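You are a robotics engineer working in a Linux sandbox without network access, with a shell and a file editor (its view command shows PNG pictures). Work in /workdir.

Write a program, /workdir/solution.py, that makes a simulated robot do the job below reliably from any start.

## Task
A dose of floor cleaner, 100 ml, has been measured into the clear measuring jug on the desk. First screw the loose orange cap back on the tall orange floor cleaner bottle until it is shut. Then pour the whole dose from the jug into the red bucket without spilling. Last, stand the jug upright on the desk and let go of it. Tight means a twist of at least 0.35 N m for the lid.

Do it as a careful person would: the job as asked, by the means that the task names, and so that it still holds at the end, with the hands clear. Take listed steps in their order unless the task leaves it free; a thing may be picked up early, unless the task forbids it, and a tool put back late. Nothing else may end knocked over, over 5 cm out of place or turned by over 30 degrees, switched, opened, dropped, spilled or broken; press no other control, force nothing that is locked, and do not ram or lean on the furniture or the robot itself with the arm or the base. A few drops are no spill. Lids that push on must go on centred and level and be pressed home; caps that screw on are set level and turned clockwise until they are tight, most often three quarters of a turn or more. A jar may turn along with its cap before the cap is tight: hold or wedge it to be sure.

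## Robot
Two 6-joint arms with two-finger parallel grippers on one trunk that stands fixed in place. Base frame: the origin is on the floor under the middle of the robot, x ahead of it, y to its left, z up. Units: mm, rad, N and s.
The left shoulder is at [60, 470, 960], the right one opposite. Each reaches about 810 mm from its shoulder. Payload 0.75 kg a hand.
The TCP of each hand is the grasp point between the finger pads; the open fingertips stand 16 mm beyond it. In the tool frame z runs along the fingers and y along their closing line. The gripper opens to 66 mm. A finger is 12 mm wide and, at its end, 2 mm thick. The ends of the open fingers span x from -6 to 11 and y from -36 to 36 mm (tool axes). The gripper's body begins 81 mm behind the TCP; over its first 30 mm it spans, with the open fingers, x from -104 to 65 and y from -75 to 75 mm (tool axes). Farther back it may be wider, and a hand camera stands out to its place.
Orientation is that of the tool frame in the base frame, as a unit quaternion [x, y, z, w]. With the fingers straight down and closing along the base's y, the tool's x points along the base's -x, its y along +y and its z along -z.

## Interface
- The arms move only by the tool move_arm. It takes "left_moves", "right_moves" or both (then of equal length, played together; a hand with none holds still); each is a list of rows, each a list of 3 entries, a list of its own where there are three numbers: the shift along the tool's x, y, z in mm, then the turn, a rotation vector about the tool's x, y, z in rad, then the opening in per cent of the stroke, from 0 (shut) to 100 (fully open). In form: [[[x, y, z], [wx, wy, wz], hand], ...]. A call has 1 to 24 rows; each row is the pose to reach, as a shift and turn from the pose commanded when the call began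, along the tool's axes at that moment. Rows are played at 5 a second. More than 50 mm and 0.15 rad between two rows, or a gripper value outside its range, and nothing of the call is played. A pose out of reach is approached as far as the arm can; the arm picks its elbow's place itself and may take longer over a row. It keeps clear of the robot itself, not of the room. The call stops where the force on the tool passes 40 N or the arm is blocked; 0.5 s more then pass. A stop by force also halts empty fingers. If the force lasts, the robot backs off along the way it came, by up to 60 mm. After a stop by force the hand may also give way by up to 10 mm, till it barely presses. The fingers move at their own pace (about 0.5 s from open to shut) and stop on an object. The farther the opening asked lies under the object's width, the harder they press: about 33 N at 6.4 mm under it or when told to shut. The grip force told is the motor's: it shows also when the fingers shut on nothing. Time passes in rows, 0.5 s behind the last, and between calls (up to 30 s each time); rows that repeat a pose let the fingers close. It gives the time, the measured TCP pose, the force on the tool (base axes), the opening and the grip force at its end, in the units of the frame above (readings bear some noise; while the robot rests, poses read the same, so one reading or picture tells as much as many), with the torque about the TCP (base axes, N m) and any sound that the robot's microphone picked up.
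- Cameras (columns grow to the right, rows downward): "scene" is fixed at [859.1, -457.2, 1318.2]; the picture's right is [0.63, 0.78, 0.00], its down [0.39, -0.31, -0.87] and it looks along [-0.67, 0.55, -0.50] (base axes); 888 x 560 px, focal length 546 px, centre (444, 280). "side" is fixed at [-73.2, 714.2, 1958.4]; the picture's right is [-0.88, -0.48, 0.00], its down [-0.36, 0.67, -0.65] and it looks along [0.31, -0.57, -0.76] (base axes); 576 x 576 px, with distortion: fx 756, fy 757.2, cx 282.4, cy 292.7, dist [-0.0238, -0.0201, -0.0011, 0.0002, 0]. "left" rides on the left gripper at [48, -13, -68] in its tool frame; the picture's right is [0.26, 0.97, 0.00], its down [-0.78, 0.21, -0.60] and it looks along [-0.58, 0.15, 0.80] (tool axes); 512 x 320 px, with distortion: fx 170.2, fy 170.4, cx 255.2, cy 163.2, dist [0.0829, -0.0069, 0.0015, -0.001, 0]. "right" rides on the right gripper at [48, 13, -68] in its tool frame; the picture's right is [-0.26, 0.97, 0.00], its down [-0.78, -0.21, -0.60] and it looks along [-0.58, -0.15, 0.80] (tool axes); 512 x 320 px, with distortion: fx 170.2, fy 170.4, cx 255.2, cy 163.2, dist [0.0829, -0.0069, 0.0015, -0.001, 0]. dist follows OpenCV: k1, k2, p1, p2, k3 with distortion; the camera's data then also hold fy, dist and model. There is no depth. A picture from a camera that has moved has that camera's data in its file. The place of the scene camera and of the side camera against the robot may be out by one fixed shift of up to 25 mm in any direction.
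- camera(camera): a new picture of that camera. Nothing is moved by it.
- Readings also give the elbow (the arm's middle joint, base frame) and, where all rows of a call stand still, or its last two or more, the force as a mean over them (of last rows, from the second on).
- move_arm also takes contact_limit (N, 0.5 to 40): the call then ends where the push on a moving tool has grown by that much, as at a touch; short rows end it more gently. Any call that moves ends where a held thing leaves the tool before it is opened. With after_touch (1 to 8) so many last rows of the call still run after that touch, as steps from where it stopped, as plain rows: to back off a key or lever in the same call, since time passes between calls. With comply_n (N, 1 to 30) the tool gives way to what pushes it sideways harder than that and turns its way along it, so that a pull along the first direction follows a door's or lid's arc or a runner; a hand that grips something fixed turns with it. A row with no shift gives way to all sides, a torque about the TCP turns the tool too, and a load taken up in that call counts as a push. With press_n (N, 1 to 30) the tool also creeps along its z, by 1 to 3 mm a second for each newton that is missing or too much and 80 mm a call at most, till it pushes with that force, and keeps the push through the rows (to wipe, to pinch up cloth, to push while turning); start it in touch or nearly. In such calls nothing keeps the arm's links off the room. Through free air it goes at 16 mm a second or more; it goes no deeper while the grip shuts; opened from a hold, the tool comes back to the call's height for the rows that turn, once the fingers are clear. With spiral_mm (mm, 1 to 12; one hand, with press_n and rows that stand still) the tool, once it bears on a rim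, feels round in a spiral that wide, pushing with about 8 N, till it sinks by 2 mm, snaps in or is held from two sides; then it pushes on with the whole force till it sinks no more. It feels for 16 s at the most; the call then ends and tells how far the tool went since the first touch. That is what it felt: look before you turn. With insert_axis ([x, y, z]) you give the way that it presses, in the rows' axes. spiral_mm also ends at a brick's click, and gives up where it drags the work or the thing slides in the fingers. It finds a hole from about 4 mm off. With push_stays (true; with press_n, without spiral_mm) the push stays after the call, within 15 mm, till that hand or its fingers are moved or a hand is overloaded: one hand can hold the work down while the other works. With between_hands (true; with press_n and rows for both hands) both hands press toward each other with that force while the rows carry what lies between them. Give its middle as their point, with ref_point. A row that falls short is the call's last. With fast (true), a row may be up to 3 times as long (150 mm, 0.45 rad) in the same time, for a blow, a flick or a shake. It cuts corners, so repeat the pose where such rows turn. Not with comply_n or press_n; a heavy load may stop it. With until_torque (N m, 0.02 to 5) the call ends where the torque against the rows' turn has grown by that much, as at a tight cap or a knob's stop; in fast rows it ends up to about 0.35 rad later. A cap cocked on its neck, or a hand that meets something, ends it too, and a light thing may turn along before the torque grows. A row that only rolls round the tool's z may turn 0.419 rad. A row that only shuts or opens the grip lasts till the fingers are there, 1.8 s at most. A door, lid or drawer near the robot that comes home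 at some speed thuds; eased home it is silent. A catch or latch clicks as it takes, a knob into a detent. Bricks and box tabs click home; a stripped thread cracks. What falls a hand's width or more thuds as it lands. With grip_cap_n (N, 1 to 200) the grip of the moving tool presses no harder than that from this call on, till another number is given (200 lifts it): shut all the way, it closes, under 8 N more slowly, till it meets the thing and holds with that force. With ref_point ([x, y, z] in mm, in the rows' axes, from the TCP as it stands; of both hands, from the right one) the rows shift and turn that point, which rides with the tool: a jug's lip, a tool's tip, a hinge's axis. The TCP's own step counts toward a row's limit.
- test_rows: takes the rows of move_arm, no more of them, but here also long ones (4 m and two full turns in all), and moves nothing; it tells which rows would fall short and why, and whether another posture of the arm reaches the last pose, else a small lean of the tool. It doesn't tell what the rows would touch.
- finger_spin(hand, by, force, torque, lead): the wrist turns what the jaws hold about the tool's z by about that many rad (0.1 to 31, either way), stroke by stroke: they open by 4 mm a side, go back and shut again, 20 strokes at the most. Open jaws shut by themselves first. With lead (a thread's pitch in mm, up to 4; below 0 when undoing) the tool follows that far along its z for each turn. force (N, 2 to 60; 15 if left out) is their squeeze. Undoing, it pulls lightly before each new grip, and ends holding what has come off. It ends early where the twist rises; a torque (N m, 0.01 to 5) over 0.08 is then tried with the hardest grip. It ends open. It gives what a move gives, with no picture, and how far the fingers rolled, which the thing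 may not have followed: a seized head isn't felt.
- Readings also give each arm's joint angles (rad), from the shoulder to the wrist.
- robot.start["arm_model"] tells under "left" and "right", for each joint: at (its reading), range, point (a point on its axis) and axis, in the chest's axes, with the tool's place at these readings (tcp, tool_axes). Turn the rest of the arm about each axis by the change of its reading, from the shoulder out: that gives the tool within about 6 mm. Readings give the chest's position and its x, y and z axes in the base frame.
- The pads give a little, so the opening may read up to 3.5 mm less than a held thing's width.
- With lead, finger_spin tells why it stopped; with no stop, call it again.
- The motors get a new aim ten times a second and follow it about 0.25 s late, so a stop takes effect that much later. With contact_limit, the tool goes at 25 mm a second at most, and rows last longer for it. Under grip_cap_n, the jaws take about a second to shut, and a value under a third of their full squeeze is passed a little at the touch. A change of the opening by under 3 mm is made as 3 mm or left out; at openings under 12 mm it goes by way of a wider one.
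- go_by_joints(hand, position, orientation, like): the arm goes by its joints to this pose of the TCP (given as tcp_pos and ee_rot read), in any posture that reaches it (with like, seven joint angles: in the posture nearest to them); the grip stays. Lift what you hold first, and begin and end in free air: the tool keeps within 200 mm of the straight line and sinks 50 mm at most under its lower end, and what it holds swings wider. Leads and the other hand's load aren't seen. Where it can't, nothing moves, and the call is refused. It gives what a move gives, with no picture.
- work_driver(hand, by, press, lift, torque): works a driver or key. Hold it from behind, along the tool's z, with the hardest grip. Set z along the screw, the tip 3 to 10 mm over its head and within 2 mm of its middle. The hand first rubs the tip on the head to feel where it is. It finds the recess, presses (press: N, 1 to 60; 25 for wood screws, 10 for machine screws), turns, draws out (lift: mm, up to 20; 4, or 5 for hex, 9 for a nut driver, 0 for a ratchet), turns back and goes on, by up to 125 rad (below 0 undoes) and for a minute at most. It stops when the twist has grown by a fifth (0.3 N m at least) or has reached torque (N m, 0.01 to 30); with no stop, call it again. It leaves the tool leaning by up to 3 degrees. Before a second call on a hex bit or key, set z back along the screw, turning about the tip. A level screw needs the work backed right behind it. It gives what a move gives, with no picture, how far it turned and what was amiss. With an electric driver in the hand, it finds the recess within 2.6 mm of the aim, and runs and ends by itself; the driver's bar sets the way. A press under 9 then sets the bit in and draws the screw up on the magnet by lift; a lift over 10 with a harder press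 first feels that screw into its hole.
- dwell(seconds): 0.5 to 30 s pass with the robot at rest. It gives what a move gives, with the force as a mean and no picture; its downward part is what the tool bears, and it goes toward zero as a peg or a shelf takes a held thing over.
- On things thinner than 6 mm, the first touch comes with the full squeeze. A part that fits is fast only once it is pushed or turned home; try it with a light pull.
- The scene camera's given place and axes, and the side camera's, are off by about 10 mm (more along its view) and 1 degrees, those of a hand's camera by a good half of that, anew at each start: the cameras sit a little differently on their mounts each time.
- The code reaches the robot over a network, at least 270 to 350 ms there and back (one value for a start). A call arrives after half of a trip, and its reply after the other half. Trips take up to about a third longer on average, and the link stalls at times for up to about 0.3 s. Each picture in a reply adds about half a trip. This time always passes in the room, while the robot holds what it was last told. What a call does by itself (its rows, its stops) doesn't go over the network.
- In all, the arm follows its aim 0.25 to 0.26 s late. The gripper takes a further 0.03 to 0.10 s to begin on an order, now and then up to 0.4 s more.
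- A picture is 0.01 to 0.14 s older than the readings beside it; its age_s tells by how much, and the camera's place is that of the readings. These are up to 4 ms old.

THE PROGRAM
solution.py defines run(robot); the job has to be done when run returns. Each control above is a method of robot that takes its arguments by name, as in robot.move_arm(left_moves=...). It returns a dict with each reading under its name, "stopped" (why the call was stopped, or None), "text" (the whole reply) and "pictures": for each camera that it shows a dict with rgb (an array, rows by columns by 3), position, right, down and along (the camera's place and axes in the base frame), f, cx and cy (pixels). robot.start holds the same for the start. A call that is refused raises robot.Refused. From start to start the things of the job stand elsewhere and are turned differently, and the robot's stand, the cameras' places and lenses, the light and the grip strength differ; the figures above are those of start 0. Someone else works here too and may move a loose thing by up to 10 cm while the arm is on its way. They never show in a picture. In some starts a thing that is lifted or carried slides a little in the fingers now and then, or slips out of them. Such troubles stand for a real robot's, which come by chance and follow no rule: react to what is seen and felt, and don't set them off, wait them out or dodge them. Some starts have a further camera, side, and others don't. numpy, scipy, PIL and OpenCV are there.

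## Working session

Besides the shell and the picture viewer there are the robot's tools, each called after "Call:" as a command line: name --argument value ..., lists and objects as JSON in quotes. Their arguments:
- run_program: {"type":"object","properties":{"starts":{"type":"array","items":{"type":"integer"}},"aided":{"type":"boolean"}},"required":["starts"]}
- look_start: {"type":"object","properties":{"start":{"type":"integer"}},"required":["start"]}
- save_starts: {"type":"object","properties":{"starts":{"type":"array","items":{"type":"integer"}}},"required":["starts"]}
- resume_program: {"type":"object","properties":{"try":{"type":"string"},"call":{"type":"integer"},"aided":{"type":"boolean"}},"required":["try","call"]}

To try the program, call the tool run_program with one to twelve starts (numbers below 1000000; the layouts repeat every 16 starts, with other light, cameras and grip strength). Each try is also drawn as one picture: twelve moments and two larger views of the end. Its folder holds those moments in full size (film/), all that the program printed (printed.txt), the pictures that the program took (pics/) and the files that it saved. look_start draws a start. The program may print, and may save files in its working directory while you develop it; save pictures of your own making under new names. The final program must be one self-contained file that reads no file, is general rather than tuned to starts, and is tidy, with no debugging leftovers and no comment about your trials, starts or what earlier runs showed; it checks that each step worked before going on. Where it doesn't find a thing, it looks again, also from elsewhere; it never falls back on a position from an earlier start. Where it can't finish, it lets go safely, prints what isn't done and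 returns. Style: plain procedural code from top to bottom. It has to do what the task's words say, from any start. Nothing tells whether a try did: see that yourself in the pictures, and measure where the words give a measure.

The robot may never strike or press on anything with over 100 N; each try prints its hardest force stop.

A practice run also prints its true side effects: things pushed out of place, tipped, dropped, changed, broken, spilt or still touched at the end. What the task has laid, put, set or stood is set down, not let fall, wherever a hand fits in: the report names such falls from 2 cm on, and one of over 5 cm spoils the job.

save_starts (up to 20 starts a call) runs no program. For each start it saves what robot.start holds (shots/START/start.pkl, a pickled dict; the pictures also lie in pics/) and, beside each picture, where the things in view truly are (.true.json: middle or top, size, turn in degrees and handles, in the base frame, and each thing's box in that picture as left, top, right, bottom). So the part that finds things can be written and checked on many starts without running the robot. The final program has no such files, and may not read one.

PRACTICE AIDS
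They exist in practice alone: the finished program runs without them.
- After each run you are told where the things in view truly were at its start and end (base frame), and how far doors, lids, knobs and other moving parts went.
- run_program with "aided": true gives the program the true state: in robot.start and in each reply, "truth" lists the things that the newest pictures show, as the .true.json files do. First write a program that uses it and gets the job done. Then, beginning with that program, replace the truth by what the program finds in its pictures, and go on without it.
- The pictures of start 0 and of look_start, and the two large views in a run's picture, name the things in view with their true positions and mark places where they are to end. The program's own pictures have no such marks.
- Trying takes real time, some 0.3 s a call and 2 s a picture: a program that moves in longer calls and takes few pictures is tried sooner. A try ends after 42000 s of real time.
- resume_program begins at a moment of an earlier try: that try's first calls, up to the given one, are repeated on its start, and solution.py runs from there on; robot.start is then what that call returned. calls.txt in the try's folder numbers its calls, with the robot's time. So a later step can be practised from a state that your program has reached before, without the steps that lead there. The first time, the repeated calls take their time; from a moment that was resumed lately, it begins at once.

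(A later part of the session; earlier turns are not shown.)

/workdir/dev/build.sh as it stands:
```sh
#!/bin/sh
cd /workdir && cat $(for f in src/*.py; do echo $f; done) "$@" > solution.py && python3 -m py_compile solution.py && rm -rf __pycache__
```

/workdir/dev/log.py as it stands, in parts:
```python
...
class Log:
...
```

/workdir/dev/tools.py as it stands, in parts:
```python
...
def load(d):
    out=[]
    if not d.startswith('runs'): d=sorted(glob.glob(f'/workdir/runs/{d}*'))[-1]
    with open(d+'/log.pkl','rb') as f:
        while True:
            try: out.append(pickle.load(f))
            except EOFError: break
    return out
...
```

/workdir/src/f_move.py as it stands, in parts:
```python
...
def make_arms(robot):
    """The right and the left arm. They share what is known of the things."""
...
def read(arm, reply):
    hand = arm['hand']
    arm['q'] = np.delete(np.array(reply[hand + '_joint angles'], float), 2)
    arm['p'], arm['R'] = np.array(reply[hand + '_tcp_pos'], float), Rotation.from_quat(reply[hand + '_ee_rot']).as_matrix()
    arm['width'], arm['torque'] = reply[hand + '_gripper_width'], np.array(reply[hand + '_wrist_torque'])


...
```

```bash
cd /workdir && cat src/f_move.py src/g_look.py
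```

```text
# ---------------------------------------------------------------- moving an arm

class Failed(Exception):
    """A step went wrong in a way that it cannot put right by itself."""


def make_arms(robot):
    """The right and the left arm. They share what is known of the things."""
    things, memory, arms = {}, {}, []
    for hand in SIDE:
        arm = dict(robot=robot, hand=hand, things=things, memory=memory, grip=100.0, load=None, fix=np.zeros(3),
                   mount=np.zeros(6), backdrops=[robot.start['pictures'][hand]['rgb']] if hand in robot.start['pictures'] else [],
                   lag_up=np.array([3, 0, 5, 2, 4, 4]) / 1000, lag_down=np.array([-5, -36, -17, -2, -6, -6]) / 1000)
        read(arm, robot.start)
        arm['aim'] = arm['q']
        arms.append(arm)
    arms[0]['other'], arms[1]['other'] = arms[1], arms[0]
    return arms


def read(arm, reply):
    hand = arm['hand']
    arm['q'] = np.delete(np.array(reply[hand + '_joint angles'], float), 2)
    arm['p'], arm['R'] = np.array(reply[hand + '_tcp_pos'], float), Rotation.from_quat(reply[hand + '_ee_rot']).as_matrix()
    arm['width'], arm['torque'] = reply[hand + '_gripper_width'], np.array(reply[hand + '_wrist_torque'])


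def play(arm, aims, **options):
    """Command a row of joint angles. False if the call was stopped."""
    hand, robot = arm['hand'], arm['robot']
    way = [arm['aim']]
    for aim in np.clip(aims, LOWEST + 0.02, HIGHEST - 0.02):
        (p0, R0), (p1, R1) = forward(hand, way[-1]), forward(hand, aim)
        n = int(max(np.linalg.norm(p1 - p0) / 42, np.linalg.norm(rot_vector(R0.T @ R1)) / 0.135)) + 1
        way += list(np.linspace(way[-1], aim, n + 1)[1:])
    for k in range(1, len(way), 24):
        part = way[k:k + 24]
        p0, R0 = forward(hand, arm['aim'])
        rows = [[((p - p0) @ R0).tolist(), rot_vector(R0.T @ R).tolist(), float(arm['grip'])]
                for p, R in zip(*forward(hand, np.array(part)))]
        reply = robot.move_arm(**{hand + '_moves': rows}, **options)
        read(arm, reply)
        arm['aim'] = part[-1]
        if reply['stopped']:
            arm['aim'] = arm['q']
            return False
        if 'out of reach' in reply['text']:
            take_new_aim(arm)
            return False
    return True


def take_new_aim(arm):
    """Command the pose where the hand is, so that the commanded pose is known again."""
    q = arm['q'] + (arm['lag_up'] + arm['lag_down']) / 2
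    p, R = forward(arm['hand'], q)
    read(arm, arm['robot'].go_by_joints(hand=arm['hand'], position=p.tolist(), like=np.insert(q, 2, 0).tolist(),
                                        orientation=Rotation.from_matrix(R).as_quat().tolist()))
    arm['aim'] = q


def follow(arm, path, free=True, **options):
    """Move along a joint path, leading each soft joint by the lag that it has in its direction of motion.

    The lags are learnt again after each move through free air."""
    q, lag, sense, aims = arm['q'], arm['aim'] - arm['q'], np.zeros(6), []
    for goal in path:
        moving = np.abs(goal - q) > 0.0012
        sense = np.where(moving, np.sign(goal - q), sense)
        lag = np.where(sense > 0, arm['lag_up'], np.where(sense < 0, arm['lag_down'], lag))
        q = np.where(moving, goal, q)
        aims.append(q + lag)
    done = play(arm, aims + aims[-1:], **options)
    if arm['load']:
        arm['load']['trail'] += list(path if done else path[:np.linalg.norm(np.array(path) - arm['q'], axis=1).argmin()])
    if done and free:
        seen = np.clip(arm['aim'] - arm['q'], [-0.02, -0.09, -0.06, -0.04, -0.04, -0.03], 0.04)
        arm['lag_up'] = np.where(sense > 0, seen, np.maximum(arm['lag_up'], seen))
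        arm['lag_down'] = np.where(sense < 0, seen, np.minimum(arm['lag_down'], seen))
    return done


def within_reach(hand, p, R):
    """The pose, with the tool tipped outward as little as it takes for the arm to get there."""
    axis = np.cross(R[:, 2], toward(heading(p - shoulder(hand))))
    for angle in np.arange(0, 0.3, 0.01):
        if joint_room(inverse(hand, [(p, rot(angle * axis) @ R)])) > -0.02:
            return p, rot(angle * axis) @ R
    raise Failed('a pose is out of reach')


def glide(arm, pose, step=25.0, exact=False):
    """Move the tool straight to a pose through free air; if exact, correct until it is within a millimetre."""
    p, R = within_reach(arm['hand'], *pose)
    path = inverse(arm['hand'], line([(arm['p'], arm['R']), (p, R)], step))
    if np.abs(np.diff(path, axis=0)).max() > 0.8:
        raise Failed('a joint would have to turn right round')
    move(arm, path[1:])
    for _ in range(3 if exact else 0):
        if np.linalg.norm(arm['p'] - p) > 1.0:
            move(arm, path[-1:])


def move(arm, path):
    if not follow(arm, path):
        raise Failed(f"the {arm['hand']} arm was stopped on its way")


def balls_of(arm):
    return place_balls(arm['hand'], arm['q'], hand_balls(arm['width']))


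def travel(arm, pose):
    """Go round the things and the other arm to a pose."""
    goal = inverse(arm['hand'], [within_reach(arm['hand'], *pose)])[0]
    gap, path = find_route(arm['hand'], arm['q'], goal, hand_balls(arm['width']), arm['things'], balls_of(arm['other']))
    if gap < 0:
        raise Failed(f"there is no clear way for the {arm['hand']} arm")
    arm['fix'] = np.zeros(3)
    move(arm, path[1:])


def park(arm):
    p = np.array([250.0, -440.0 * SIDE[arm['hand']], 1170.0])
    if np.linalg.norm(arm['p'] - p) > 20:
        travel(arm, (p, hand_down(0.0)))


def set_grip(arm, width):
    """Set the opening in mm, with 0 to squeeze."""
    arm['grip'] = width / 0.66
    play(arm, [arm['aim']] * 4)


def lower_onto(arm, pose, beyond):
    """Sink toward a pose in short steps, and at most so far beyond it, until the hand stays behind. True if it did."""
    p, R = pose
    for height in np.arange(arm['p'][2] - 3, p[2] - beyond - 0.1, -3.0):
        moved = follow(arm, inverse(arm['hand'], [(at_height(p, height), R)]), free=False)
        if not moved or arm['p'][2] > height + 3.5:
            return True
    return False
# ---------------------------------------------------------------- looking

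LOOSE, CAPPED = ('bucket', 'bottle', 'jug', 'cap'), ('bucket', 'shut', 'jug')
FIXED_DOUBT, HAND_DOUBT, MOUNT_DOUBT = (15, 0.015, 0.015), (6, 0.04, 0.04), (5, 5, 5, 0.008, 0.008, 0.008)
CORNERS = unit(np.array([d for d in product((-1, 0, 1), repeat=3) if any(d)]))


def on_tool(arm, points):
    return arm['p'] + np.asarray(points, float) @ arm['R'].T


def remounted(view, arm, mount):
    """The view with its camera shifted by mount[:3] and turned by mount[3:], in tool axes."""
    return dict(view, p=view['p'] + arm['R'] @ mount[:3], R=rot(arm['R'] @ mount[3:]) @ view['R'])


def fit_mount(arm, view):
    """Where the hand's camera truly sits, from the edges of the open fingers."""
    h, points, ahead = arm['width'] / 2, [], []
    for s in (-1, 1):
        back, middle, front = np.array([[8.9, s * (h + 1.9), 12.4], [8.9, s * (h + 0.15), 12.4], [-0.9, s * (h + 0.15), 12.4]])
        for a, b, n in ((back + [6.6, s * 11.7, -30], back, 24), (middle, front, 12), (front, front + [-9.9, s * 2.4, -30], 24)):
            points.append(np.linspace(0.88 * a + 0.12 * b, 0.12 * a + 0.88 * b, n))
            ahead.append(points[-1] - s * unit(b - a))
    points = on_tool(arm, np.vstack(points))
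    normal = normals(project(view, points), project(view, on_tool(arm, np.vstack(ahead))))
    shifts = np.array(list(product(np.arange(-16, 16.1, 1.33), repeat=3)))
    uv = project(view, points[::2] - (shifts @ arm['R'].T)[:, None])
    step = sample(view['dark'], uv - 3 * normal[::2]) - sample(view['dark'], uv + 3 * normal[::2])
    score, fits = np.clip(step, -0.12, 0.2).mean(1), []

    def misses(mount):
        return ((project(remounted(view, arm, mount), points) - edge) * normal).sum(1)

    for _ in range(6):
        mount = np.r_[shifts[score.argmax()], 0, 0, 0]
        score[np.linalg.norm((shifts - mount[:3]) * [1, 1, 0.6], axis=1) < 4] = -1
        for span in (4, 3, 2, 2):
            edge, weight = find_edges(view, project(remounted(view, arm, mount), points), normal, span, 'dark')
            mount = solve(lambda mount: misses(mount) * weight / 0.3, mount, np.zeros(6), MOUNT_DOUBT)
        fits.append((np.mean((np.abs(misses(mount)) < 0.7) & (weight > 0)) - 0.01 * np.sum((mount / MOUNT_DOUBT) ** 2), mount))
    return max(fits, key=lambda found: found[0])[1]


def ball_parts(arm):
    centres, radii = balls_of(arm)
    return list(centres[0, :, None] + radii[:, None, None] * CORNERS)


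def hand_view(arm):
    """A new picture of the hand's camera, with the fingers, the cap in them and the other arm marked as hiding."""
    picture = arm['robot'].camera(camera=arm['hand'])['pictures'][arm['hand']]
    if arm['width'] > OPEN - 1 and len(arm['backdrops']) < 8:
        arm['backdrops'].append(picture['rgb'])
        arm['mount'] = fit_mount(arm, make_view(dict(picture, rgb=np.mean(arm['backdrops'], 0))))
    view = remounted(make_view(picture), arm, arm['mount'])
    finger = np.array([[-0.9, 0, 12.4], [8.9, 0, 12.4], [8.9, 2, 12.4], [22, 25, -48], [-21, 5, -48], [28, 5, -48], [-21, 25, -48]])
    parts = [on_tool(arm, (finger + [0, arm['width'] / 2, 0]) * [1, s, 1]) for s in (-1, 1)]
    if arm['load'] and arm['load']['name'] == 'cap':
        parts.append(on_tool(arm, arm['load']['p'] + SOLIDS['cap'][0] @ arm['load']['R'].T))
    parts += [part for part in ball_parts(arm['other']) if (part[0] - view['p']) @ view['R'][:, 2] > 60]
    return hidden_by(view, parts)


def as_read(arm, pose):
    """What the arm must read to truly be at a pose among the things that its camera saw last."""
    untip = rot([arm['fix'][1], arm['fix'][2], 0]).T
    return arm['eye'] + untip @ (pose[0] - arm['eye'] - arm['fix'][0] * UP), untip @ pose[1]


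def note(arm, view, spots):
    """Note where the things are in this view. The jug's heading goes by all views since the last survey."""
    if 'jug' in spots:
        arm['memory']['votes'] += handle_votes(view, spots)
        spots['jug'][2] = jug_heading(arm['memory']['votes'])[0]
    arm['things'].update(spots)


def look(arm, guesses, radius):
    """Look with the hand's camera and note where the things are. Gives the names of those seen."""
    view = hand_view(arm)
    arm['fix'], spots = find_things(view, guesses, radius, HAND_DOUBT, arm['fix'])
    arm['eye'] = view['p']
    note(arm, levelled(view, arm['fix']), spots)
    return set(spots)


def fixed_view(arm, camera):
    view = make_view(arm['robot'].camera(camera=camera)['pictures'][camera])
    return hidden_by(view, ball_parts(arm) + ball_parts(arm['other']), 1)


def check_unmoved(arm, names):
    """Make sure, by the fixed cameras, that these things still stand where they did at the last survey."""
    for camera, (fix, before) in arm['memory']['fixed'].items():
        guesses = {name: before[name] for name in names if name in before}
        now = find_things(fixed_view(arm, camera), guesses, 111, (0.01, 1e-5, 1e-5), fix)[1] if guesses else {}
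        for name, spot in now.items():
            if np.linalg.norm((spot - before[name])[:2]) > 15:
                raise Failed(f'the {name} has been moved')
        names = [name for name in names if name not in now]


def lookout(arm, target, aside):
    """A high pose from which the hand's camera has the target ahead of its fingers."""
    outward = target[:2] - shoulder(arm['hand'])[:2]
    back = np.clip(np.linalg.norm(outward) - 420, 20, 200)
    return at_height(target[:2] - back * unit(outward), 1110), hand_down(heading(outward) + aside, back / 500)


def survey(arm, names):
    """Find these things: roughly with the fixed cameras, then from above with the hand, from several places if need be."""
    things, memory = arm['things'], arm['memory']
    memory.update(votes=np.zeros(len(HEADINGS)), fixed={})
    park(arm['other'])
    for camera in ('side', 'scene'):
        if camera in arm['robot'].start['pictures']:
            view = fixed_view(arm, camera)
            fix, spots = find_things(view, dict.fromkeys(names), 0, FIXED_DOUBT)
            memory['fixed'] = {camera: (fix, spots), **memory['fixed']}
            note(arm, levelled(view, fix), spots)
    unseen = set(names)
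    for attempt, aside in enumerate((0.0, 0.0, 0.6, -0.6, 0.0, 0.0)):
        known = [things[name] for name in unseen if name in things]
        target = np.mean(known, 0) if known and attempt < 4 else np.array([400.0, 250.0 * (attempt % 2) - 220.0])
        travel(arm, lookout(arm, target, aside))
        unseen -= look(arm, {name: None if attempt > 1 and name in unseen else things.get(name) for name in names}, 50)
        if jug_heading(memory['votes'])[1] < 6 - 0.8 * attempt:
            unseen.add('jug')
        if not unseen:
            return
    raise Failed(f"the {' and the '.join(sorted(unseen))} cannot be found")


def approach(arm, name, pose_at, distances=(110, 45)):
    """Close in along the tool's axis on the pose that pose_at gives for a thing's spot, looking and correcting on the way."""
    things = arm['things']
    planned = things[name]
    travel(arm, backed(pose_at(planned), distances[0]))
    for distance, radius in zip((*distances[1:], 12), (51, 21)):
        if name not in look(arm, things, radius) or np.linalg.norm((things[name] - planned)[:2]) > 30:
            raise Failed(f'the {name} is not where it was')
        glide(arm, backed(as_read(arm, pose_at(things[name])), distance), exact=True)
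    glide(arm, as_read(arm, pose_at(things[name])), step=4)
```

```bash
cd /workdir && cat src/h_job.py; cat dev/log.py dev/wrap.py
```

```text
# ---------------------------------------------------------------- taking and putting down

def grasp(arm, name, width):
    """Shut the fingers on a thing of about this width, and note how it sits in them."""
    opening = arm['grip'] * OPEN / 100
    set_grip(arm, 0)
    if abs(arm['width'] - width) > max(0.2 * width, 5):
        raise Failed(f'the fingers missed the {name}')
    p, R = as_read(arm, (at_height(arm['things'][name], DESK), np.eye(3)))
    arm['load'] = dict(name=name, p=(p - arm['p']) @ arm['R'], R=arm['R'].T @ R, width=arm['width'], opening=opening,
                       home=(arm['p'], arm['R']), trail=[])


def check_load(arm):
    if arm['width'] < 0.5 * arm['load']['width'] - 2:
        name, arm['load'] = arm['load']['name'], None
        raise Failed(f'the {name} slipped out of the fingers')


def let_go(arm, opening=OPEN, distance=75):
    arm['load'] = None
    set_grip(arm, opening)
    glide(arm, backed((arm['p'], arm['R']), distance))


def set_down(arm, pose):
    """Stand what the hand holds on the desk, where the hand has about this pose, and let go of it."""
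    glide(arm, (pose[0] + 13 * UP, pose[1]), step=10, exact=True)
    lower_onto(arm, pose, 3)
    let_go(arm, arm['load']['opening'])


def retrace(arm):
    """Bring what the hand holds back the way it came, to just above where it stood."""
    load = arm['load']
    way = [q for q in load['trail'][::-1] if np.linalg.norm(forward(arm['hand'], q)[0] - load['home'][0]) > 15]
    if way:
        move(arm, way)


def shift_load(arm, shift):
    """Carry what the hand has just taken a little way over the desk, and stand it there."""
    name, (p, R) = arm['load']['name'], arm['load']['home']
    glide(arm, (p + 15 * UP, R), step=4)
    glide(arm, (p + shift + 15 * UP, R), step=6)
    check_load(arm)
    arm['things'][name] = arm['things'][name] + shift
    set_down(arm, (p + shift, R))


def take_jug(left):
    """Take the jug. Gives the grip as it has turned out."""
    things = left['things']
    grip = plan_jug(things)
    set_grip(left, JUG_OPENING)
    approach(left, 'jug', lambda spot: take_pose(spot, grip))
    grasp(left, 'jug', grip['width'])
    unturn = rot_z(-things['jug'][2])
    return dict(grip, p=unturn @ (left['p'] - at_height(things['jug'], DESK)), R=unturn @ left['R'])


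# ---------------------------------------------------------------- the cap

def make_room(right, left):
    """Where the things stand too close for the hands, move the jug aside and shift the bottle a little."""
    things = right['things']
    gap, _, shift = plan_bottle_shift(things)
    if gap < 8:
        aside = plan_jug_shift(things)
        if aside is not None:
            park(right)
            take_jug(left)
            shift_load(left, aside)
            set_grip(left, OPEN)
            survey(right, LOOSE)
            gap, _, shift = plan_bottle_shift(things)
    if gap < 2:
        raise Failed('there is no room for both hands at the bottle')
    if shift.any():
        gap, _, R = plan_pinch(things, 'bottle', NECK_GRIP, [0 * UP, 15 * UP, shift + 15 * UP, shift])
        if gap < 4:
            raise Failed('there is no room to shift the bottle')
        approach(right, 'bottle', lambda spot: (at_height(spot, DESK + NECK_GRIP), R), (90, 45))
        grasp(right, 'bottle', 33)
        shift_load(right, shift)


def pick_cap(right):
    things = right['things']
    gap, _, R = plan_pinch(things, 'cap', CAP_GRIP)
    if gap < 2:
        raise Failed('there is no room to pick up the cap')
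    approach(right, 'cap', lambda spot: (at_height(spot, DESK + CAP_GRIP), R))
    grasp(right, 'cap', 38)
    right['load']['p'][1] = 0.0
    del things['cap']
    glide(right, backed(right['load']['home'], 90))
    check_load(right)


def hold_bottle(left, name):
    gap, _, hold = plan_hold(left['things'], name)
    if gap < 0:
        raise Failed('there is no room for both hands at the bottle')
    approach(left, name, lambda spot: hold_pose(spot, hold), (70, 45))
    set_grip(left, 0)
    if left['width'] < 30:
        raise Failed('the fingers missed the bottle')
    return hold


def plan_seat(right):
    """The pose from which the right hand looks at the bottle's mouth, turned as it will be to seat the cap."""
    load, things, options = right['load'], right['things'], []
    for yaw in np.arange(24) * np.pi / 12:
        R = rot_z(yaw) @ load['R'].T
        seated = at_height(things['bottle'], DESK + CAP_SEAT) - R @ load['p'], R
        looking = at_height(things['bottle'], DESK + MOUTH) - R @ [25, 0, 62], R
        path = straight('right', looking, (seated[0] + 25 * UP, R), seated)
        gap = clearance('right', path, hand_balls(48)[FINGER_BALLS:], things, balls_of(right['other']), skip=('bottle',))
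        options.append((gap, abs(path[-1, 5]), looking))
    return best_of(options)[2]


def seat_cap(right):
    """Set the cap level on the neck and feel it down over the neck."""
    load, things = right['load'], right['things']
    looking = plan_seat(right)
    travel(right, looking)
    for _ in range(3):
        check_load(right)
        if 'bottle' not in look(right, dict(bottle=things['bottle']), 27):
            raise Failed('the mouth of the bottle cannot be seen')
        p, R = as_read(right, (at_height(things['bottle'], DESK + CAP_SEAT) - looking[1] @ load['p'], looking[1]))
        hover = p + (NECK_TOP - CAP_SEAT + 11) * UP, R
        glide(right, hover, step=10, exact=True)
        reply = right['robot'].move_arm(right_moves=[[[0, 0, 0], [0, 0, 0], 0]] * 5, press_n=8, spiral_mm=6,
                                        insert_axis=(-UP @ looking[1]).tolist())
        read(right, reply)
        right['aim'] = right['q']
        check_load(right)
        if 'sank' in (reply['stopped'] or '') and right['p'][2] < p[2] + 10:
            return
        glide(right, hover, step=6)
        glide(right, looking)
    raise Failed('the cap does not go over the neck')


def stand_upright(right):
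    """Let go of the seated cap, and if the hand leans, bring it in line with the bottle."""
    load, right['load'] = right['load'], None
    lean = np.cross(-UP, load['R'][2])
    if np.linalg.norm(lean) > 0.12:
        axes = right['R'] @ load['R']
        p = right['p'] + right['R'] @ load['p'] + CAP_GRIP * axes[:, 2]
        set_grip(right, 52)
        glide(right, (p, rot(-axes @ lean) @ right['R']), step=5, exact=True)


def tighten(right):
    """Turn the seated cap clockwise until it is tight, and lift the hand off it."""
    robot, memory, tight = right['robot'], right['memory'], False
    for _ in range(3):
        reply = robot.finger_spin(hand='right', by=8.0, force=30, torque=TWIST, lead=3)
        memory['turned'] = memory.get('turned', 0.0) + reply['fingers rolled']
        tight = 'torque asked for' in (reply['stopped'] or '')
        if tight:
            break
    read(right, robot.move_arm(right_moves=[[[0, 0, -back], [0, 0, 0], 100] for back in (0, 0, 15, 35, 60, 60)]))
    right['grip'] = 100.0
    take_new_aim(right)
    if not tight or memory['turned'] < 2.5:
        raise Failed('the cap did not turn home')


def close_bottle(right, left):
    things = right['things']
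    if 'shut' in things:
        survey(right, CAPPED)
        park(right)
        hold = hold_bottle(left, 'shut')
        R = forward('right', twist_path(things['shut'], hold['middle'])[0])[1]
        approach(right, 'shut', lambda spot: (at_height(spot, DESK + CAP_SEAT + CAP_GRIP), R), (90, 45))
    else:
        survey(right, LOOSE)
        make_room(right, left)
        pick_cap(right)
        park(right)
        check_load(right)
        hold_bottle(left, 'bottle')
        seat_cap(right)
        things['shut'] = things.pop('bottle')
        stand_upright(right)
    tighten(right)
    go_clear(left)
    go_clear(right)


# ---------------------------------------------------------------- the jug

def blue_in_jug(left):
    """How blue the floor of the jug in the hand looks."""
    view, load = hand_view(left), left['load']
    floor = np.vstack([ring(radius, 8, n=radius) for radius in (10, 20, 30)])
    return np.median(sample(view['blue'], project(view, on_tool(left, load['p'] + floor @ load['R'].T))))


def empty_jug(right, left):
    things = left['things']
    survey(left, CAPPED)
    grip = take_jug(left)
    gap, _, stations = plan_pour(things, grip)
    if gap < 0:
        raise Failed('there is no room to carry the jug to the bucket')
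    carry, pour = stations
    glide(left, jug_poses(grip, carry[:1])[0], step=5)
    full = blue_in_jug(left)
    for part, step in ((carry, 16), (pour[:2], 16), (pour[1:], 6)):
        check_load(left)
        check_unmoved(left, ['bucket'])
        move(left, inverse('left', line(jug_poses(grip, part), step, step / 280)))
    left['robot'].dwell(seconds=4)
    retrace(left)
    check_load(left)
    print('blue', full, blue_in_jug(left))
    set_down(left, left['load']['home'])
    go_clear(left)


# ---------------------------------------------------------------- the whole job

def go_clear(arm):
    """Put back what the hand holds, or just open it, and park the arm."""
    try:
        if arm['load']:
            retrace(arm)
            set_down(arm, arm['load']['home'])
        elif arm['p'][2] < DESK + 300:
            let_go(arm, max(arm['width'], OPEN * (arm['grip'] == 0)))
        park(arm)
        set_grip(arm, OPEN)
    except (Failed, arm['robot'].Refused) as trouble:
        print(f"The {arm['hand']} arm is not clear: {trouble}.")


def run(robot):
    right, left = make_arms(robot)
    steps = [(close_bottle, 'screwing the cap on'), (empty_jug, 'pouring the dose and standing the jug back')]
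    for k, (step, words) in enumerate(steps):
        for _ in range(4):
            try:
                step(right, left)
                break
            except (Failed, robot.Refused) as trouble:
                print(f'Trouble in {words}: {trouble}.')
                go_clear(left)
                go_clear(right)
        else:
            print('Not done:', '; '.join(words for _, words in steps[k:]))
            return
    print('The cap is tight, the dose is in the bucket and the jug stands on the desk.')
import pickle
np.set_printoptions(precision=2, suppress=True, linewidth=170)
class Log:
    def __init__(self, robot):
        self.r = robot; self.start = robot.start; self.Refused = robot.Refused; self.n = 0; self.last = robot.start
        self.f = open('log.pkl', 'wb'); pickle.dump(('start', {}, robot.start), self.f)
    def __getattr__(self, name):
        fn = getattr(self.r, name)
        def call(**kw):
            out = fn(**kw); self.n += 1
            if name != 'camera': self.last = out
            if name != 'camera' and (out.get('stopped') or 'out of reach' in out['text']): print('  !', self.n, [l[:70] for l in out['text'].split('\n') if 'reach' in l or 'stopped' in l or 'rolled' in l or 'first touch' in l])
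            pickle.dump((name, kw, out), self.f); self.f.flush()
            return out
        return call
def show(tag, arm, p=None):
    r = arm['robot'].last; h = arm['hand']
    print(tag, '#%d' % arm['robot'].n, 'p', arm['p'] if p is None else arm['p'] - p, 'q', arm['q'][3:], 'F', np.array(r[h + '_force']), 'T', arm['torque'], 'w', arm['width'])
def truth(robot, tag, cam, *names):
    for t in robot.camera(camera=cam).get('truth', []):
        if any(n in t['name'] for n in names): print(tag, t['name'], t.get('centre'), t.get('yaw'), t.get('tilt'), t.get('foot_top_z'))
_run = run
def run(robot): _run(Log(robot))
```

```bash
cd /workdir && cat dev/env.py dev/rep.py dev/tools.py dev/sub.py; ls runs runs/019_start1; cat runs/019_start1/printed.txt
```

```text
import sys; sys.path.insert(0,'/workdir/dev')
from tools import *
import time
for _f in sorted(glob.glob('/workdir/src/*.py')): exec(compile(open(_f).read(),_f,'exec'))
def shot(st):
    S=pickle.load(open(f'/workdir/shots/{st}/start.pkl','rb')); T={}
    for f in glob.glob(f'/workdir/shots/{st}/pics/*.true.json'):
        for t in json.load(open(f))['things']: T[t['name']]=t
    return S,spots_of(T.values())
def spots_of(ts):
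    o={}
    for t in ts:
        k={'cleaner bottle':'bottle','measuring jug':'jug','bucket':'bucket','lid':'cap'}.get(t['name'])
        if k:
            o[k]=np.r_[t['centre'][:2],np.radians(t['yaw'])]
            if k=='jug': o[k][2]+=np.pi; o[k][:2]+=14.7*toward(o[k][2])[:2]
    return o
def overlay(view,fix,spots,s=1,box=None):
    v=levelled(view,fix); im=view['image'].astype(np.uint8); off=(0,0)
    if box is not None: im=im[box[1]:box[3],box[0]:box[2]]; off=box[:2]
    im=big(im,s)
    for n,sp in spots.items():
        for pts,nr,c in edge_model(v,n,sp):
            uv=project(v,standing(pts,sp)); draw(im,uv[sample(view['clear'],uv)>.5][::2],s,off=off,dots=True)
    return im

CAPS={0:(320,-230),1:(320,-180),2:(370,-130),3:(320,-180),4:(370,-130),5:(320,-180),6:(270,-230),7:(320,-130),8:(320,-130),9:(270,-230),10:(320,-180),11:(320,-180),12:(370,-180),13:(270,-230),14:(320,-130),15:(320,-180)}
def layout(st):
    T=shot(st)[1]; T['cap']=np.r_[CAPS[st],0.]; return T
class Fake:
    def __init__(s,L): s.start=L[0][2]; s.pic=None
    def camera(s,camera): return s.pic
def replay(run):
    """yields (i, camera name, arm (or right), truth spots) at each camera call, with arms read up to there"""
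    L=load(run); rb=Fake(L); A=dict(zip(SIDE,make_arms(rb)))
    for i,(n,kw,o) in enumerate(L):
        if n=='camera':
            rb.pic=o; yield i,kw['camera'],A.get(kw['camera'],A['right']),spots_of(o.get('truth') or [])
        else:
            for a in A.values(): read(a,o)
def moves(run,a=0,b=None):
    for i,(n,kw,o) in list(enumerate(load(run)))[a:b]:
        if n=='camera': print(i,'cam',kw['camera'])
        else:
            h='left' if 'left_moves' in kw or kw.get('hand')=='left' else 'right'
            print(i,n[:4],h,o[h+'_tcp_pos'],'F',o[h+'_force'],'Tz',o[h+'_wrist_torque'][2],'w',o[h+'_gripper_width'],(o['stopped'] or '')[:40])

class Replayer:
    """a robot that answers with the logged replies, in order"""
    class Refused(Exception): pass
    def __init__(s,run): s.L=load(run); s.start=s.L[0][2]; s.n=0; s.last=s.start
    def __getattr__(s,name):
        def call(**kw):
            s.n+=1
            if s.n>=len(s.L) or s.L[s.n][0]!=name: raise StopIteration(f'diverged at {s.n} {name}')
            return s.L[s.n][2]
        return call
# usage: python3 dev/rep.py RUN first last [cols] : replays logged replies through the run's own (or current, with NEW=1) code; overlays of looks in [first,last]
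exec(open('/workdir/dev/env.py').read())
RUN=sys.argv[1]; A,B=int(sys.argv[2]),int(sys.argv[3])
if not os.environ.get('NEW'): exec(open(RUN+'/solution.py').read().split('import pickle\n')[0])
ims=[]; _ft=find_things; CASES=[]
def find_things(view,guesses,radius,doubt,fix=np.zeros(3)):
    f,s=_ft(view,guesses,radius,doubt,fix); T=spots_of(RB.L[RB.n][2].get('truth') or [])
    if 'bottle' in T: T['shut']=T['bottle']
    if RB.n>B: raise StopIteration('past')
    if RB.n>=A:
        print(RB.n,RB.L[RB.n][1].get('camera'),'fix',f,' '.join(f'{n}{(s[n]-T[n])[:2].round(0) if n in T else s[n][:2].round(0)}' for n in s),'| missing',[n for n in guesses if n not in s])
        im=overlay(view,f,s,1)
        for n,g in guesses.items():
            if n not in s and g is not None:
                v=levelled(view,f); draw(im,project(v,outline(v,solid(n,g),30)[0]),1,(255,0,255),dots=True)
        if im.shape[0]==320: cv2.putText(im,str(RB.n),(4,310),0,.7,(255,255,0),2); ims.append(im)
        CASES.append((RB.n,view,{k:(None if g is None else g.copy()) for k,g in guesses.items()},radius,doubt,fix,T))
    return f,s
RB=Replayer(RUN)
try: run(RB)
except (StopIteration,RuntimeError) as e: print('end:',e)
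if ims: sheet(ims[-12:],int(sys.argv[4]) if len(sys.argv)>4 else 3)
pickle.dump(CASES,open('/tmp/cases.pkl','wb'))
import pickle, json, glob, sys, os
import numpy as np, cv2
from scipy.spatial.transform import Rotation as Rot
from scipy.optimize import least_squares
np.set_printoptions(precision=2, suppress=True, linewidth=170)
def load(d):
    out=[]
    if not d.startswith('runs'): d=sorted(glob.glob(f'/workdir/runs/{d}*'))[-1]
    with open(d+'/log.pkl','rb') as f:
        while True:
            try: out.append(pickle.load(f))
            except EOFError: break
    return out
def camR(c):
    R=np.column_stack([c['right'],c['down'],c['along']]); u,_,v=np.linalg.svd(R); return u@v
def camK(c): return np.array([[c['f'],0,c['cx']],[0,c.get('fy',c['f']),c['cy']],[0,0,1.]]), np.array(c.get('dist',np.zeros(5)),float)
def proj(c,P,R=None,p=None):
    R=camR(c) if R is None else R; p=c['position'] if p is None else p
    X=(np.atleast_2d(P)-p)@R; K,d=camK(c)
    return cv2.projectPoints(X.reshape(-1,1,3).astype(float),np.zeros(3),np.zeros(3),K,d)[0].reshape(-1,2)
def circle(c,r,n=60):
    a=np.linspace(0,2*np.pi,n); return np.array(c,float)+r*np.column_stack([np.cos(a),np.sin(a),0*a])
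def sheet(ims,cols,path='/workdir/dev/v.png'):
    h=max(i.shape[0] for i in ims); w=max(i.shape[1] for i in ims)
    ims=[np.pad(i if i.ndim==3 else np.dstack([i]*3),((0,h-i.shape[0]),(0,w-i.shape[1]),(0,0))) for i in ims]
    while len(ims)%cols: ims.append(np.zeros_like(ims[0]))
    cv2.imwrite(path,np.vstack([np.hstack(ims[i:i+cols]) for i in range(0,len(ims),cols)])[:,:,::-1])
def big(im,s): return cv2.resize(np.ascontiguousarray(im),None,fx=s,fy=s,interpolation=cv2.INTER_CUBIC)
def draw(im,uv,s=1,col=(0,255,0),off=(0,0),dots=False):
    q=np.round((((np.asarray(uv)-off)+0.5)*s-0.5)*16).clip(-1e6,1e6).astype(np.int32)
    if dots:
        for a in q: cv2.circle(im,tuple(int(v) for v in a),20,col,-1,cv2.LINE_AA,4)
    else: cv2.polylines(im,[q],False,col,1,cv2.LINE_AA,4)
def pics(L): return [(i,n,c) for i,(name,kw,o) in enumerate(L) for n,c in (o.get('pictures') or {}).items()]
def sub(p,*pairs):
    p='/workdir/'+p; s=open(p).read()
    for a,b in zip(pairs[::2],pairs[1::2]):
        assert a in s,(p,a); s=s.replace(a,b)
    open(p,'w').write(s)
def between(p,a,b,new):
    p='/workdir/'+p; s=open(p).read(); i=s.index(a); j=s.index(b,i) if b else len(s); open(p,'w').write(s[:i]+new+s[j:])
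runs:
002_start1
003_start1
004_start1
005_start1
006_start1
007_start1
008_start1
009_start1
010_start1
011_start1
012_start1
013_start1
014_start0
015_start0
016_start0
017_start0
018_start0
018_start2
019_start1
019_start2
019_start3
019_start4

runs/019_start1:
calls.txt
film
film.png
log.pkl
pics
printed.txt
solution.py
  ! 45 ['the right tool went since the first touch: [-0.8, -4.6, -18.1]', 'stopped in row 5 (right hand): it sank and bears again, or is held fro']
  ! 51 ['fingers rolled: 2.688', 'stopped: the arm has no room for the strokes']
  ! 52 ['fingers rolled: 1.361', 'stopped: the arm has no room for the strokes']
  ! 53 ['stopped: the force on the tool changed by as much as was asked; the co', 'fingers rolled: 0.0']
Trouble in screwing the cap on: the cap did not turn home.
  ! 95 ['fingers rolled: 0.454', 'stopped: the twist at the wrist rose to the torque asked for']
  ! 101 ['left hand out of reach, approached as far as the arm can: row 21 (row ']
The left arm is not clear: the left arm was stopped on its way.
Trouble in pouring the dose and standing the jug back: the bucket has been moved.
blue 0.8897415 0.478406
The cap is tight, the dose is in the bucket and the jug stands on the desk.
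```

```bash
cd /workdir && cat > /tmp/a.py <<'E'
exec(open('/workdir/dev/env.py').read())
L=load('runs/019_start1')
for i in list(range(40,56))+[94,95,96]:
    n,kw,o=L[i]
    if n=='camera': print(i,'cam'); continue
    print(i,n[:6],np.array(o['right_tcp_pos']),np.delete(o['right_joint angles'],2),'F',o['right_force'],'T',o['right_wrist_torque'],'w',o['right_gripper_width'],'lean',np.degrees(np.arccos(-Rotation.from_quat(o['right_ee_rot']).as_matrix()[2,2])).round(1),'t',o['t'],(o['stopped'] or '')[:60])
print(L[51][2]['text']); print(L[53][2]['text'])
print('left',L[50][2]['left_tcp_pos'],L[50][2]['left_joint angles'])
for r in ('016_start0','017_start0','019_start2'):
  L=load('runs/'+r)
  for i,(n,kw,o) in enumerate(L):
    if n=='finger_spin':
        p=[x for x in L[:i] if x[0]!='camera'][-1][2]
        print(r,i,kw,np.delete(p['right_joint angles'],2),'->',np.delete(o['right_joint angles'],2),o['fingers rolled'],o['t']-p['t'],o['stopped'])
E
python3 /tmp/a.py
```

```text
40 cam
41 move_a [ 361.4  -81.4 1003.3] [0.87 0.61 0.86 0.12 1.81 0.84] F [20.9, 21.7, 11.1] T [-0.21, 0.34, 0.1] w 37.6 lean 10.6 t 86.1 
42 move_a [ 356.3  -78.6 1003.9] [0.87 0.61 0.87 0.13 1.81 0.85] F [5.2, 4.8, -5.1] T [0.29, -0.34, 0.01] w 37.6 lean 11.1 t 87.3 
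43 move_a [ 355.8  -79.5 1013.2] [0.87 0.59 0.86 0.13 1.81 0.85] F [-3.3, -2.5, -10.5] T [0.28, -0.36, -0.11] w 37.6 lean 10.5 t 88.5 
44 move_a [ 356.5  -78.7 1017. ] [0.87 0.59 0.85 0.13 1.82 0.85] F [-8.0, -8.9, -5.2] T [-0.04, -0.06, 0.0] w 37.6 lean 10.1 t 89.7 
45 move_a [356.5 -82.2 985.5] [0.86 0.54 1.05 0.14 1.64 0.81] F [14.0, 15.8, 11.8] T [-0.5, 0.37, 0.07] w 37.8 lean 9.3 t 102.3 stopped in row 5 (right hand): it sank and bears again, or i
46 move_a [356.6 -82.1 980.6] [0.86 0.54 1.06 0.14 1.62 0.81] F [13.3, 15.3, 5.9] T [-0.29, 0.26, 0.02] w 51.9 lean 9.2 t 103.9 
47 move_a [353.9 -82.5 990.3] [0.92 0.41 1.24 0.01 1.43 0.87] F [14.7, 18.0, 4.9] T [-0.3, 0.31, 0.03] w 51.9 lean 3.9 t 105.3 
48 move_a [356.5 -83.8 991.8] [ 0.92  0.41  1.23 -0.01  1.43  0.87] F [-7.5, -11.0, -6.2] T [0.3, -0.13, 0.04] w 51.9 lean 4.1 t 106.5 
49 move_a [355.5 -81.7 992. ] [ 0.92  0.42  1.21 -0.    1.46  0.87] F [-13.1, -17.2, -7.1] T [0.3, -0.29, 0.01] w 51.9 lean 3.2 t 107.7 
50 move_a [358.8 -82.  982.5] [ 0.92  0.44  1.21 -0.01  1.45  0.87] F [-0.6, -0.3, 3.4] T [-0.04, 0.17, 0.0] w 51.9 lean 2.7 t 108.9 
51 finger [357.6 -82.4 981.7] [ 0.93  0.44  1.21 -0.02  1.45  2.61] F [-7.7, -9.7, 0.3] T [0.29, -0.14, 0.07] w 37.8 lean 2.6 t 139.2 the arm has no room for the strokes
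52 finger [355.7 -83.2 982. ] [ 0.93  0.45  1.2  -0.03  1.47  2.61] F [0.6, -0.7, 0.9] T [-0.44, 0.32, 0.09] w 37.6 lean 2.0 t 174.9 the arm has no room for the strokes
53 finger [ 355.   -82.4 1015.1] [ 0.93  0.45  1.09 -0.02  1.58  2.2 ] F [-4.7, -4.9, -4.4] T [0.35, -0.24, 0.0] w 65.7 lean 1.8 t 204.1 the force on the tool changed by as much as was asked; the c
54 move_a [ 352.4  -85.9 1081.6] [ 0.93  0.46  0.84 -0.02  1.81  2.2 ] F [-15.4, -21.7, -14.6] T [0.33, -0.25, 0.04] w 65.7 lean 2.1 t 206.1 
55 go_by_ [ 351.7  -86.4 1079.9] [ 0.93  0.47  0.84 -0.02  1.82  2.2 ] F [-11.4, -15.7, -9.6] T [0.42, -0.19, 0.04] w 65.7 lean 1.6 t 207.2 
94 move_a [362.8 -74.6 984.5] [ 0.92  0.51  1.09 -0.01  1.54 -1.29] F [3.0, 4.5, 8.3] T [-0.38, 0.31, -0.05] w 65.7 lean 0.7 t 294.1 
95 finger [360.3 -74.2 982.7] [ 0.93  0.51  1.09 -0.01  1.55 -0.15] F [2.6, 4.0, 3.0] T [-0.09, 0.09, -0.01] w 57.8 lean 1.0 t 307.1 the twist at the wrist rose to the torque asked for
96 move_a [ 359.8  -74.9 1047.6] [ 0.93  0.53  0.85 -0.01  1.77 -0.16] F [-16.4, -21.9, -13.4] T [0.37, -0.26, -0.03] w 65.7 lean 0.6 t 309.2 
t: 139.2
left_tcp_pos: [355.6, -89.4, 938.3]
left_ee_rot: [0.183, 0.672, -0.187, 0.693]
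left_force: [0.3, 0.6, 0.1]
left_wrist_torque: [-0.1, -0.11, 0.01]
left_gripper_width: 40.5
left_grip_force: 30.6
left_joint angles: [1.309, 0.773, 0.0, 1.532, -2.185, 1.038, 2.485]
left_elbow: [125.1, 226.9, 1133.0]
right_tcp_pos: [357.6, -82.4, 981.7]
right_ee_rot: [0.746, 0.666, 0.021, 0.008]
right_force: [-7.7, -9.7, 0.3]
right_wrist_torque: [0.29, -0.14, 0.07]
right_gripper_width: 37.8
right_grip_force: 33.0
right_joint angles: [0.927, 0.442, 0.0, 1.211, -0.024, 1.45, 2.613]
right_elbow: [169.2, -324.0, 1206.1]
chest position: [-0.1, 0.1, 959.9]
chest axes: [[1.0, 0.0, -0.0001], [0.0, 1.0, 0.0], [0.0001, 0.0, 1.0]]
fingers rolled: 2.688
strokes: 5
stopped: the arm has no room for the strokes
t: 204.1
left_tcp_pos: [355.2, -89.5, 938.9]
left_ee_rot: [0.184, 0.671, -0.186, 0.693]
left_force: [-0.3, -2.2, -1.2]
left_wrist_torque: [-0.01, -0.03, -0.08]
left_gripper_width: 40.3
left_grip_force: 30.6
left_joint angles: [1.309, 0.771, 0.0, 1.532, -2.187, 1.037, 2.484]
left_elbow: [125.1, 226.9, 1133.0]
right_tcp_pos: [355.0, -82.4, 1015.1]
right_ee_rot: [0.595, 0.803, 0.011, 0.011]
right_force: [-4.7, -4.9, -4.4]
right_wrist_torque: [0.35, -0.24, 0.0]
right_gripper_width: 65.7
right_grip_force: 0.1
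right_joint angles: [0.929, 0.445, 0.0, 1.093, -0.023, 1.581, 2.204]
right_elbow: [169.0, -323.0, 1205.0]
chest position: [-0.1, 0.1, 959.9]
chest axes: [[1.0, 0.0, 0.0], [0.0, 1.0, 0.0], [0.0, 0.0, 1.0]]
stopped: the force on the tool changed by as much as was asked; the commanded pose is now the measured one
fingers rolled: 0.0
strokes: 0
left [355.6, -89.5, 938.0] [1.309, 0.773, 0.0, 1.531, -2.185, 1.037, 2.487]
016_start0 1 {'hand': 'right', 'by': 8.0, 'force': 30, 'torque': 0.55, 'lead': 3} [ 0.7   0.42  1.23  0.06  1.46 -2.68] -> [0.71 0.41 1.25 0.06 1.44 1.92] 4.311 18.299999999999997 the twist at the wrist rose to the torque asked for
016_start0 3 {'hand': 'right', 'by': 8.0, 'force': 30, 'torque': 0.55, 'lead': 3} [0.71 0.41 1.25 0.06 1.44 1.92] -> [0.71 0.41 1.24 0.07 1.45 2.09] 0.0 47.099999999999994 the twist at the wrist rose to the torque asked for
017_start0 21 {'hand': 'right', 'by': 8.0, 'force': 30, 'torque': 0.55, 'lead': 3} [0.71 0.41 1.25 0.07 1.44 1.53] -> [0.72 0.41 1.26 0.07 1.43 2.1 ] 0.087 14.300000000000011 the twist at the wrist rose to the torque asked for
017_start0 23 {'hand': 'right', 'by': 8.0, 'force': 30, 'torque': 0.8, 'lead': 3} [0.72 0.41 1.26 0.07 1.43 2.1 ] -> [0.72 0.39 1.27 0.09 1.43 3.06] 0.122 29.299999999999983 the arm has no room for the strokes
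017_start0 25 {'hand': 'right', 'by': 8.0, 'force': 30, 'torque': 1.2, 'lead': 3} [0.72 0.39 1.27 0.09 1.43 3.06] -> [0.72 0.38 1.24 0.09 1.46 3.05] 0.017 48.099999999999994 the grip shut on nothing
019_start2 87 {'hand': 'right', 'by': 8.0, 'force': 30, 'torque': 0.55, 'lead': 3} [0.84 0.69 0.76 0.05 1.69 1.6 ] -> [0.84 0.69 0.74 0.05 1.7  3.06] 1.047 18.0 the grip shut on nothing
019_start2 88 {'hand': 'right', 'by': 8.0, 'force': 30, 'torque': 0.55, 'lead': 3} [0.84 0.69 0.74 0.05 1.7  3.06] -> [0.84 0.69 0.74 0.05 1.7  3.06] 0.0 2.4000000000000057 the jaws are shut, and hold nothing
019_start2 89 {'hand': 'right', 'by': 8.0, 'force': 30, 'torque': 0.55, 'lead': 3} [0.84 0.69 0.74 0.05 1.7  3.06] -> [0.84 0.69 0.74 0.05 1.7  3.06] 0.0 2.3000000000000114 the jaws are shut, and hold nothing
```

```bash
cd /workdir && cat > dev/e14.py <<'E'
def run(robot):
    robot = Log(robot)
    right, left = make_arms(robot)
    for sense in (1, -1):
        r = robot.test_rows(right_moves=[[[0,0,0],[0,0,sense*0.2*k],78] for k in range(1,21)])
        print(r['text'][-1500:]); print({k:v for k,v in r.items() if k not in ('text','pictures')})
E
dev/build.sh dev/log.py dev/e14.py
```

```text
(no output)
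```

Call:
resume_program --try "019_start1" --call 50

```text
start 1: the program ran to its end; ended at 110 s after 2 calls; force stops 0; side effects: floor cleaner is still touched; picture: runs/020_start1/film.png
truly, at the start (base frame, mm): cleaner bottle middle [357.0, -79.0, 854.0], turned 162.0 degrees; measuring jug middle [345.0, 40.0, 802.0], turned 180.0 degrees; bucket middle [414.0, 252.0, 862.0], turned -179.0 degrees; office desk top [400.0, 80.0, 730.0], turned -90.0 degrees; bucket handle middle [411.0, 376.0, 968.0], turned to 93.0 degrees (shut 93.0, open -93.0); keyboard print key middle [431.0, -474.0, 746.0], slid to -0.0 (shut 0.0, open 2.0); keyboard mail key middle [428.0, -526.0, 746.0], slid to -0.0 (shut 0.0, open 2.0); keyboard save key middle [435.0, -422.0, 746.0], slid to -0.0 (shut 0.0, open 2.0); keyboard m key middle [457.0, -477.0, 746.0], slid to -0.0 (shut 0.0, open 2.0); keyboard n key middle [458.0, -458.0, 746.0], slid to -0.0 (shut 0.0, open 2.0); keyboard back key middle [455.0, -506.0, 746.0], slid to -0.0 (shut 0.0, open 2.0); keyboard b key middle [460.0, -439.0, 746.0], slid to -0.0 (shut 0.0, open 2.0); keyboard enter key middle [453.0, -534.0, 746.0], slid to -0.0 (shut 0.0, open 2.0); keyboard v key middle [461.0, -420.0, 746.0], slid to -0.0 (shut 0.0, open 2.0); keyboard space key middle [438.0, -370.0, 746.0], slid to -0.0 (shut 0.0, open 2.0); keyboard c key middle [462.0, -401.0, 746.0], slid to -0.0 (shut 0.0, open 2.0)
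truly, at the end (base frame, mm): cleaner bottle middle [357.0, -80.0, 854.0], turned 159.0 degrees; measuring jug middle [345.0, 40.0, 802.0], turned 180.0 degrees; bucket middle [414.0, 252.0, 862.0], turned -179.0 degrees; office desk top [400.0, 80.0, 730.0], turned -90.0 degrees; lid middle [357.0, -82.0, 973.0], turned -20.0 degrees; printer scan key middle [607.0, -62.0, 922.0], slid to -0.0 (shut 0.0, open 2.0); printer copy key middle [607.0, -26.0, 922.0], slid to -0.0 (shut 0.0, open 2.0); printer power key middle [607.0, 10.0, 922.0], slid to -0.0 (shut 0.0, open 2.0); ink hatch middle [696.0, -35.0, 936.0], turned to -0.0 degrees (shut 0.0, open 95.0); printer output flap middle [586.0, 135.0, 814.0], turned to 0.0 degrees (shut 0.0, open 90.0); keyboard space key middle [438.0, -370.0, 746.0], slid to -0.0 (shut 0.0, open 2.0); keyboard z key middle [465.0, -363.0, 746.0], slid to -0.0 (shut 0.0, open 2.0); keyboard a key middle [484.0, -360.0, 746.0], slid to -0.0 (shut 0.0, open 2.0); keyboard q key middle [504.0, -358.0, 746.0], slid to -0.0 (shut 0.0, open 2.0); keyboard x key middle [464.0, -382.0, 746.0], slid to -0.0 (shut 0.0, open 2.0); keyboard s key middle [483.0, -379.0, 746.0], slid to -0.0 (shut 0.0, open 2.0)
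truly, parts that move: bucket handle turns from 93 (shut) to -93 (open) degrees: 93 at the start, 93 to 93 on the way, 93 at the end; keyboard print key slides from 0 (shut) to 2 (open) mm: -0 at the start, -0 to -0 on the way, -0 at the end; keyboard mail key slides from 0 (shut) to 2 (open) mm: -0 at the start, -0 to -0 on the way, -0 at the end; keyboard save key slides from 0 (shut) to 2 (open) mm: -0 at the start, -0 to -0 on the way, -0 at the end; keyboard m key slides from 0 (shut) to 2 (open) mm: -0 at the start, -0 to -0 on the way, -0 at the end; keyboard n key slides from 0 (shut) to 2 (open) mm: -0 at the start, -0 to -0 on the way, -0 at the end; keyboard back key slides from 0 (shut) to 2 (open) mm: -0 at the start, -0 to -0 on the way, -0 at the end; keyboard b key slides from 0 (shut) to 2 (open) mm: -0 at the start, -0 to -0 on the way, -0 at the end
right hand would fall short: row 12, 13, 14, 15, 16, 17, 18, 19, 20 (row 12: joint 6 at its end (1 is at the shoulder); short by 1.0 mm and 0.209 rad; another posture of the arm reaches the last pose)
{'stopped': None, 'right hand would fall short': 'row 12, 13, 14, 15, 16, 17, 18, 19, 20 (row 12: joint 6 at its end (1 is at the shoulder); short by 1.0 mm and 0.209 rad; another posture of the arm reaches the last pose)'}
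right hand would fall short: row 20 (row 20: joint 6 at its end (1 is at the shoulder); short by 2.0 mm and 0.07 rad; no clear posture reaches the last pose from here; it does with the tool turned by [0.157, 0.209, 0.017] rad about the base axes)
{'stopped': None, 'right hand would fall short': 'row 20 (row 20: joint 6 at its end (1 is at the shoulder); short by 2.0 mm and 0.07 rad; no clear posture reaches the last pose from here; it does with the tool turned by [0.157, 0.209, 0.017] rad about the base axes)'}
```

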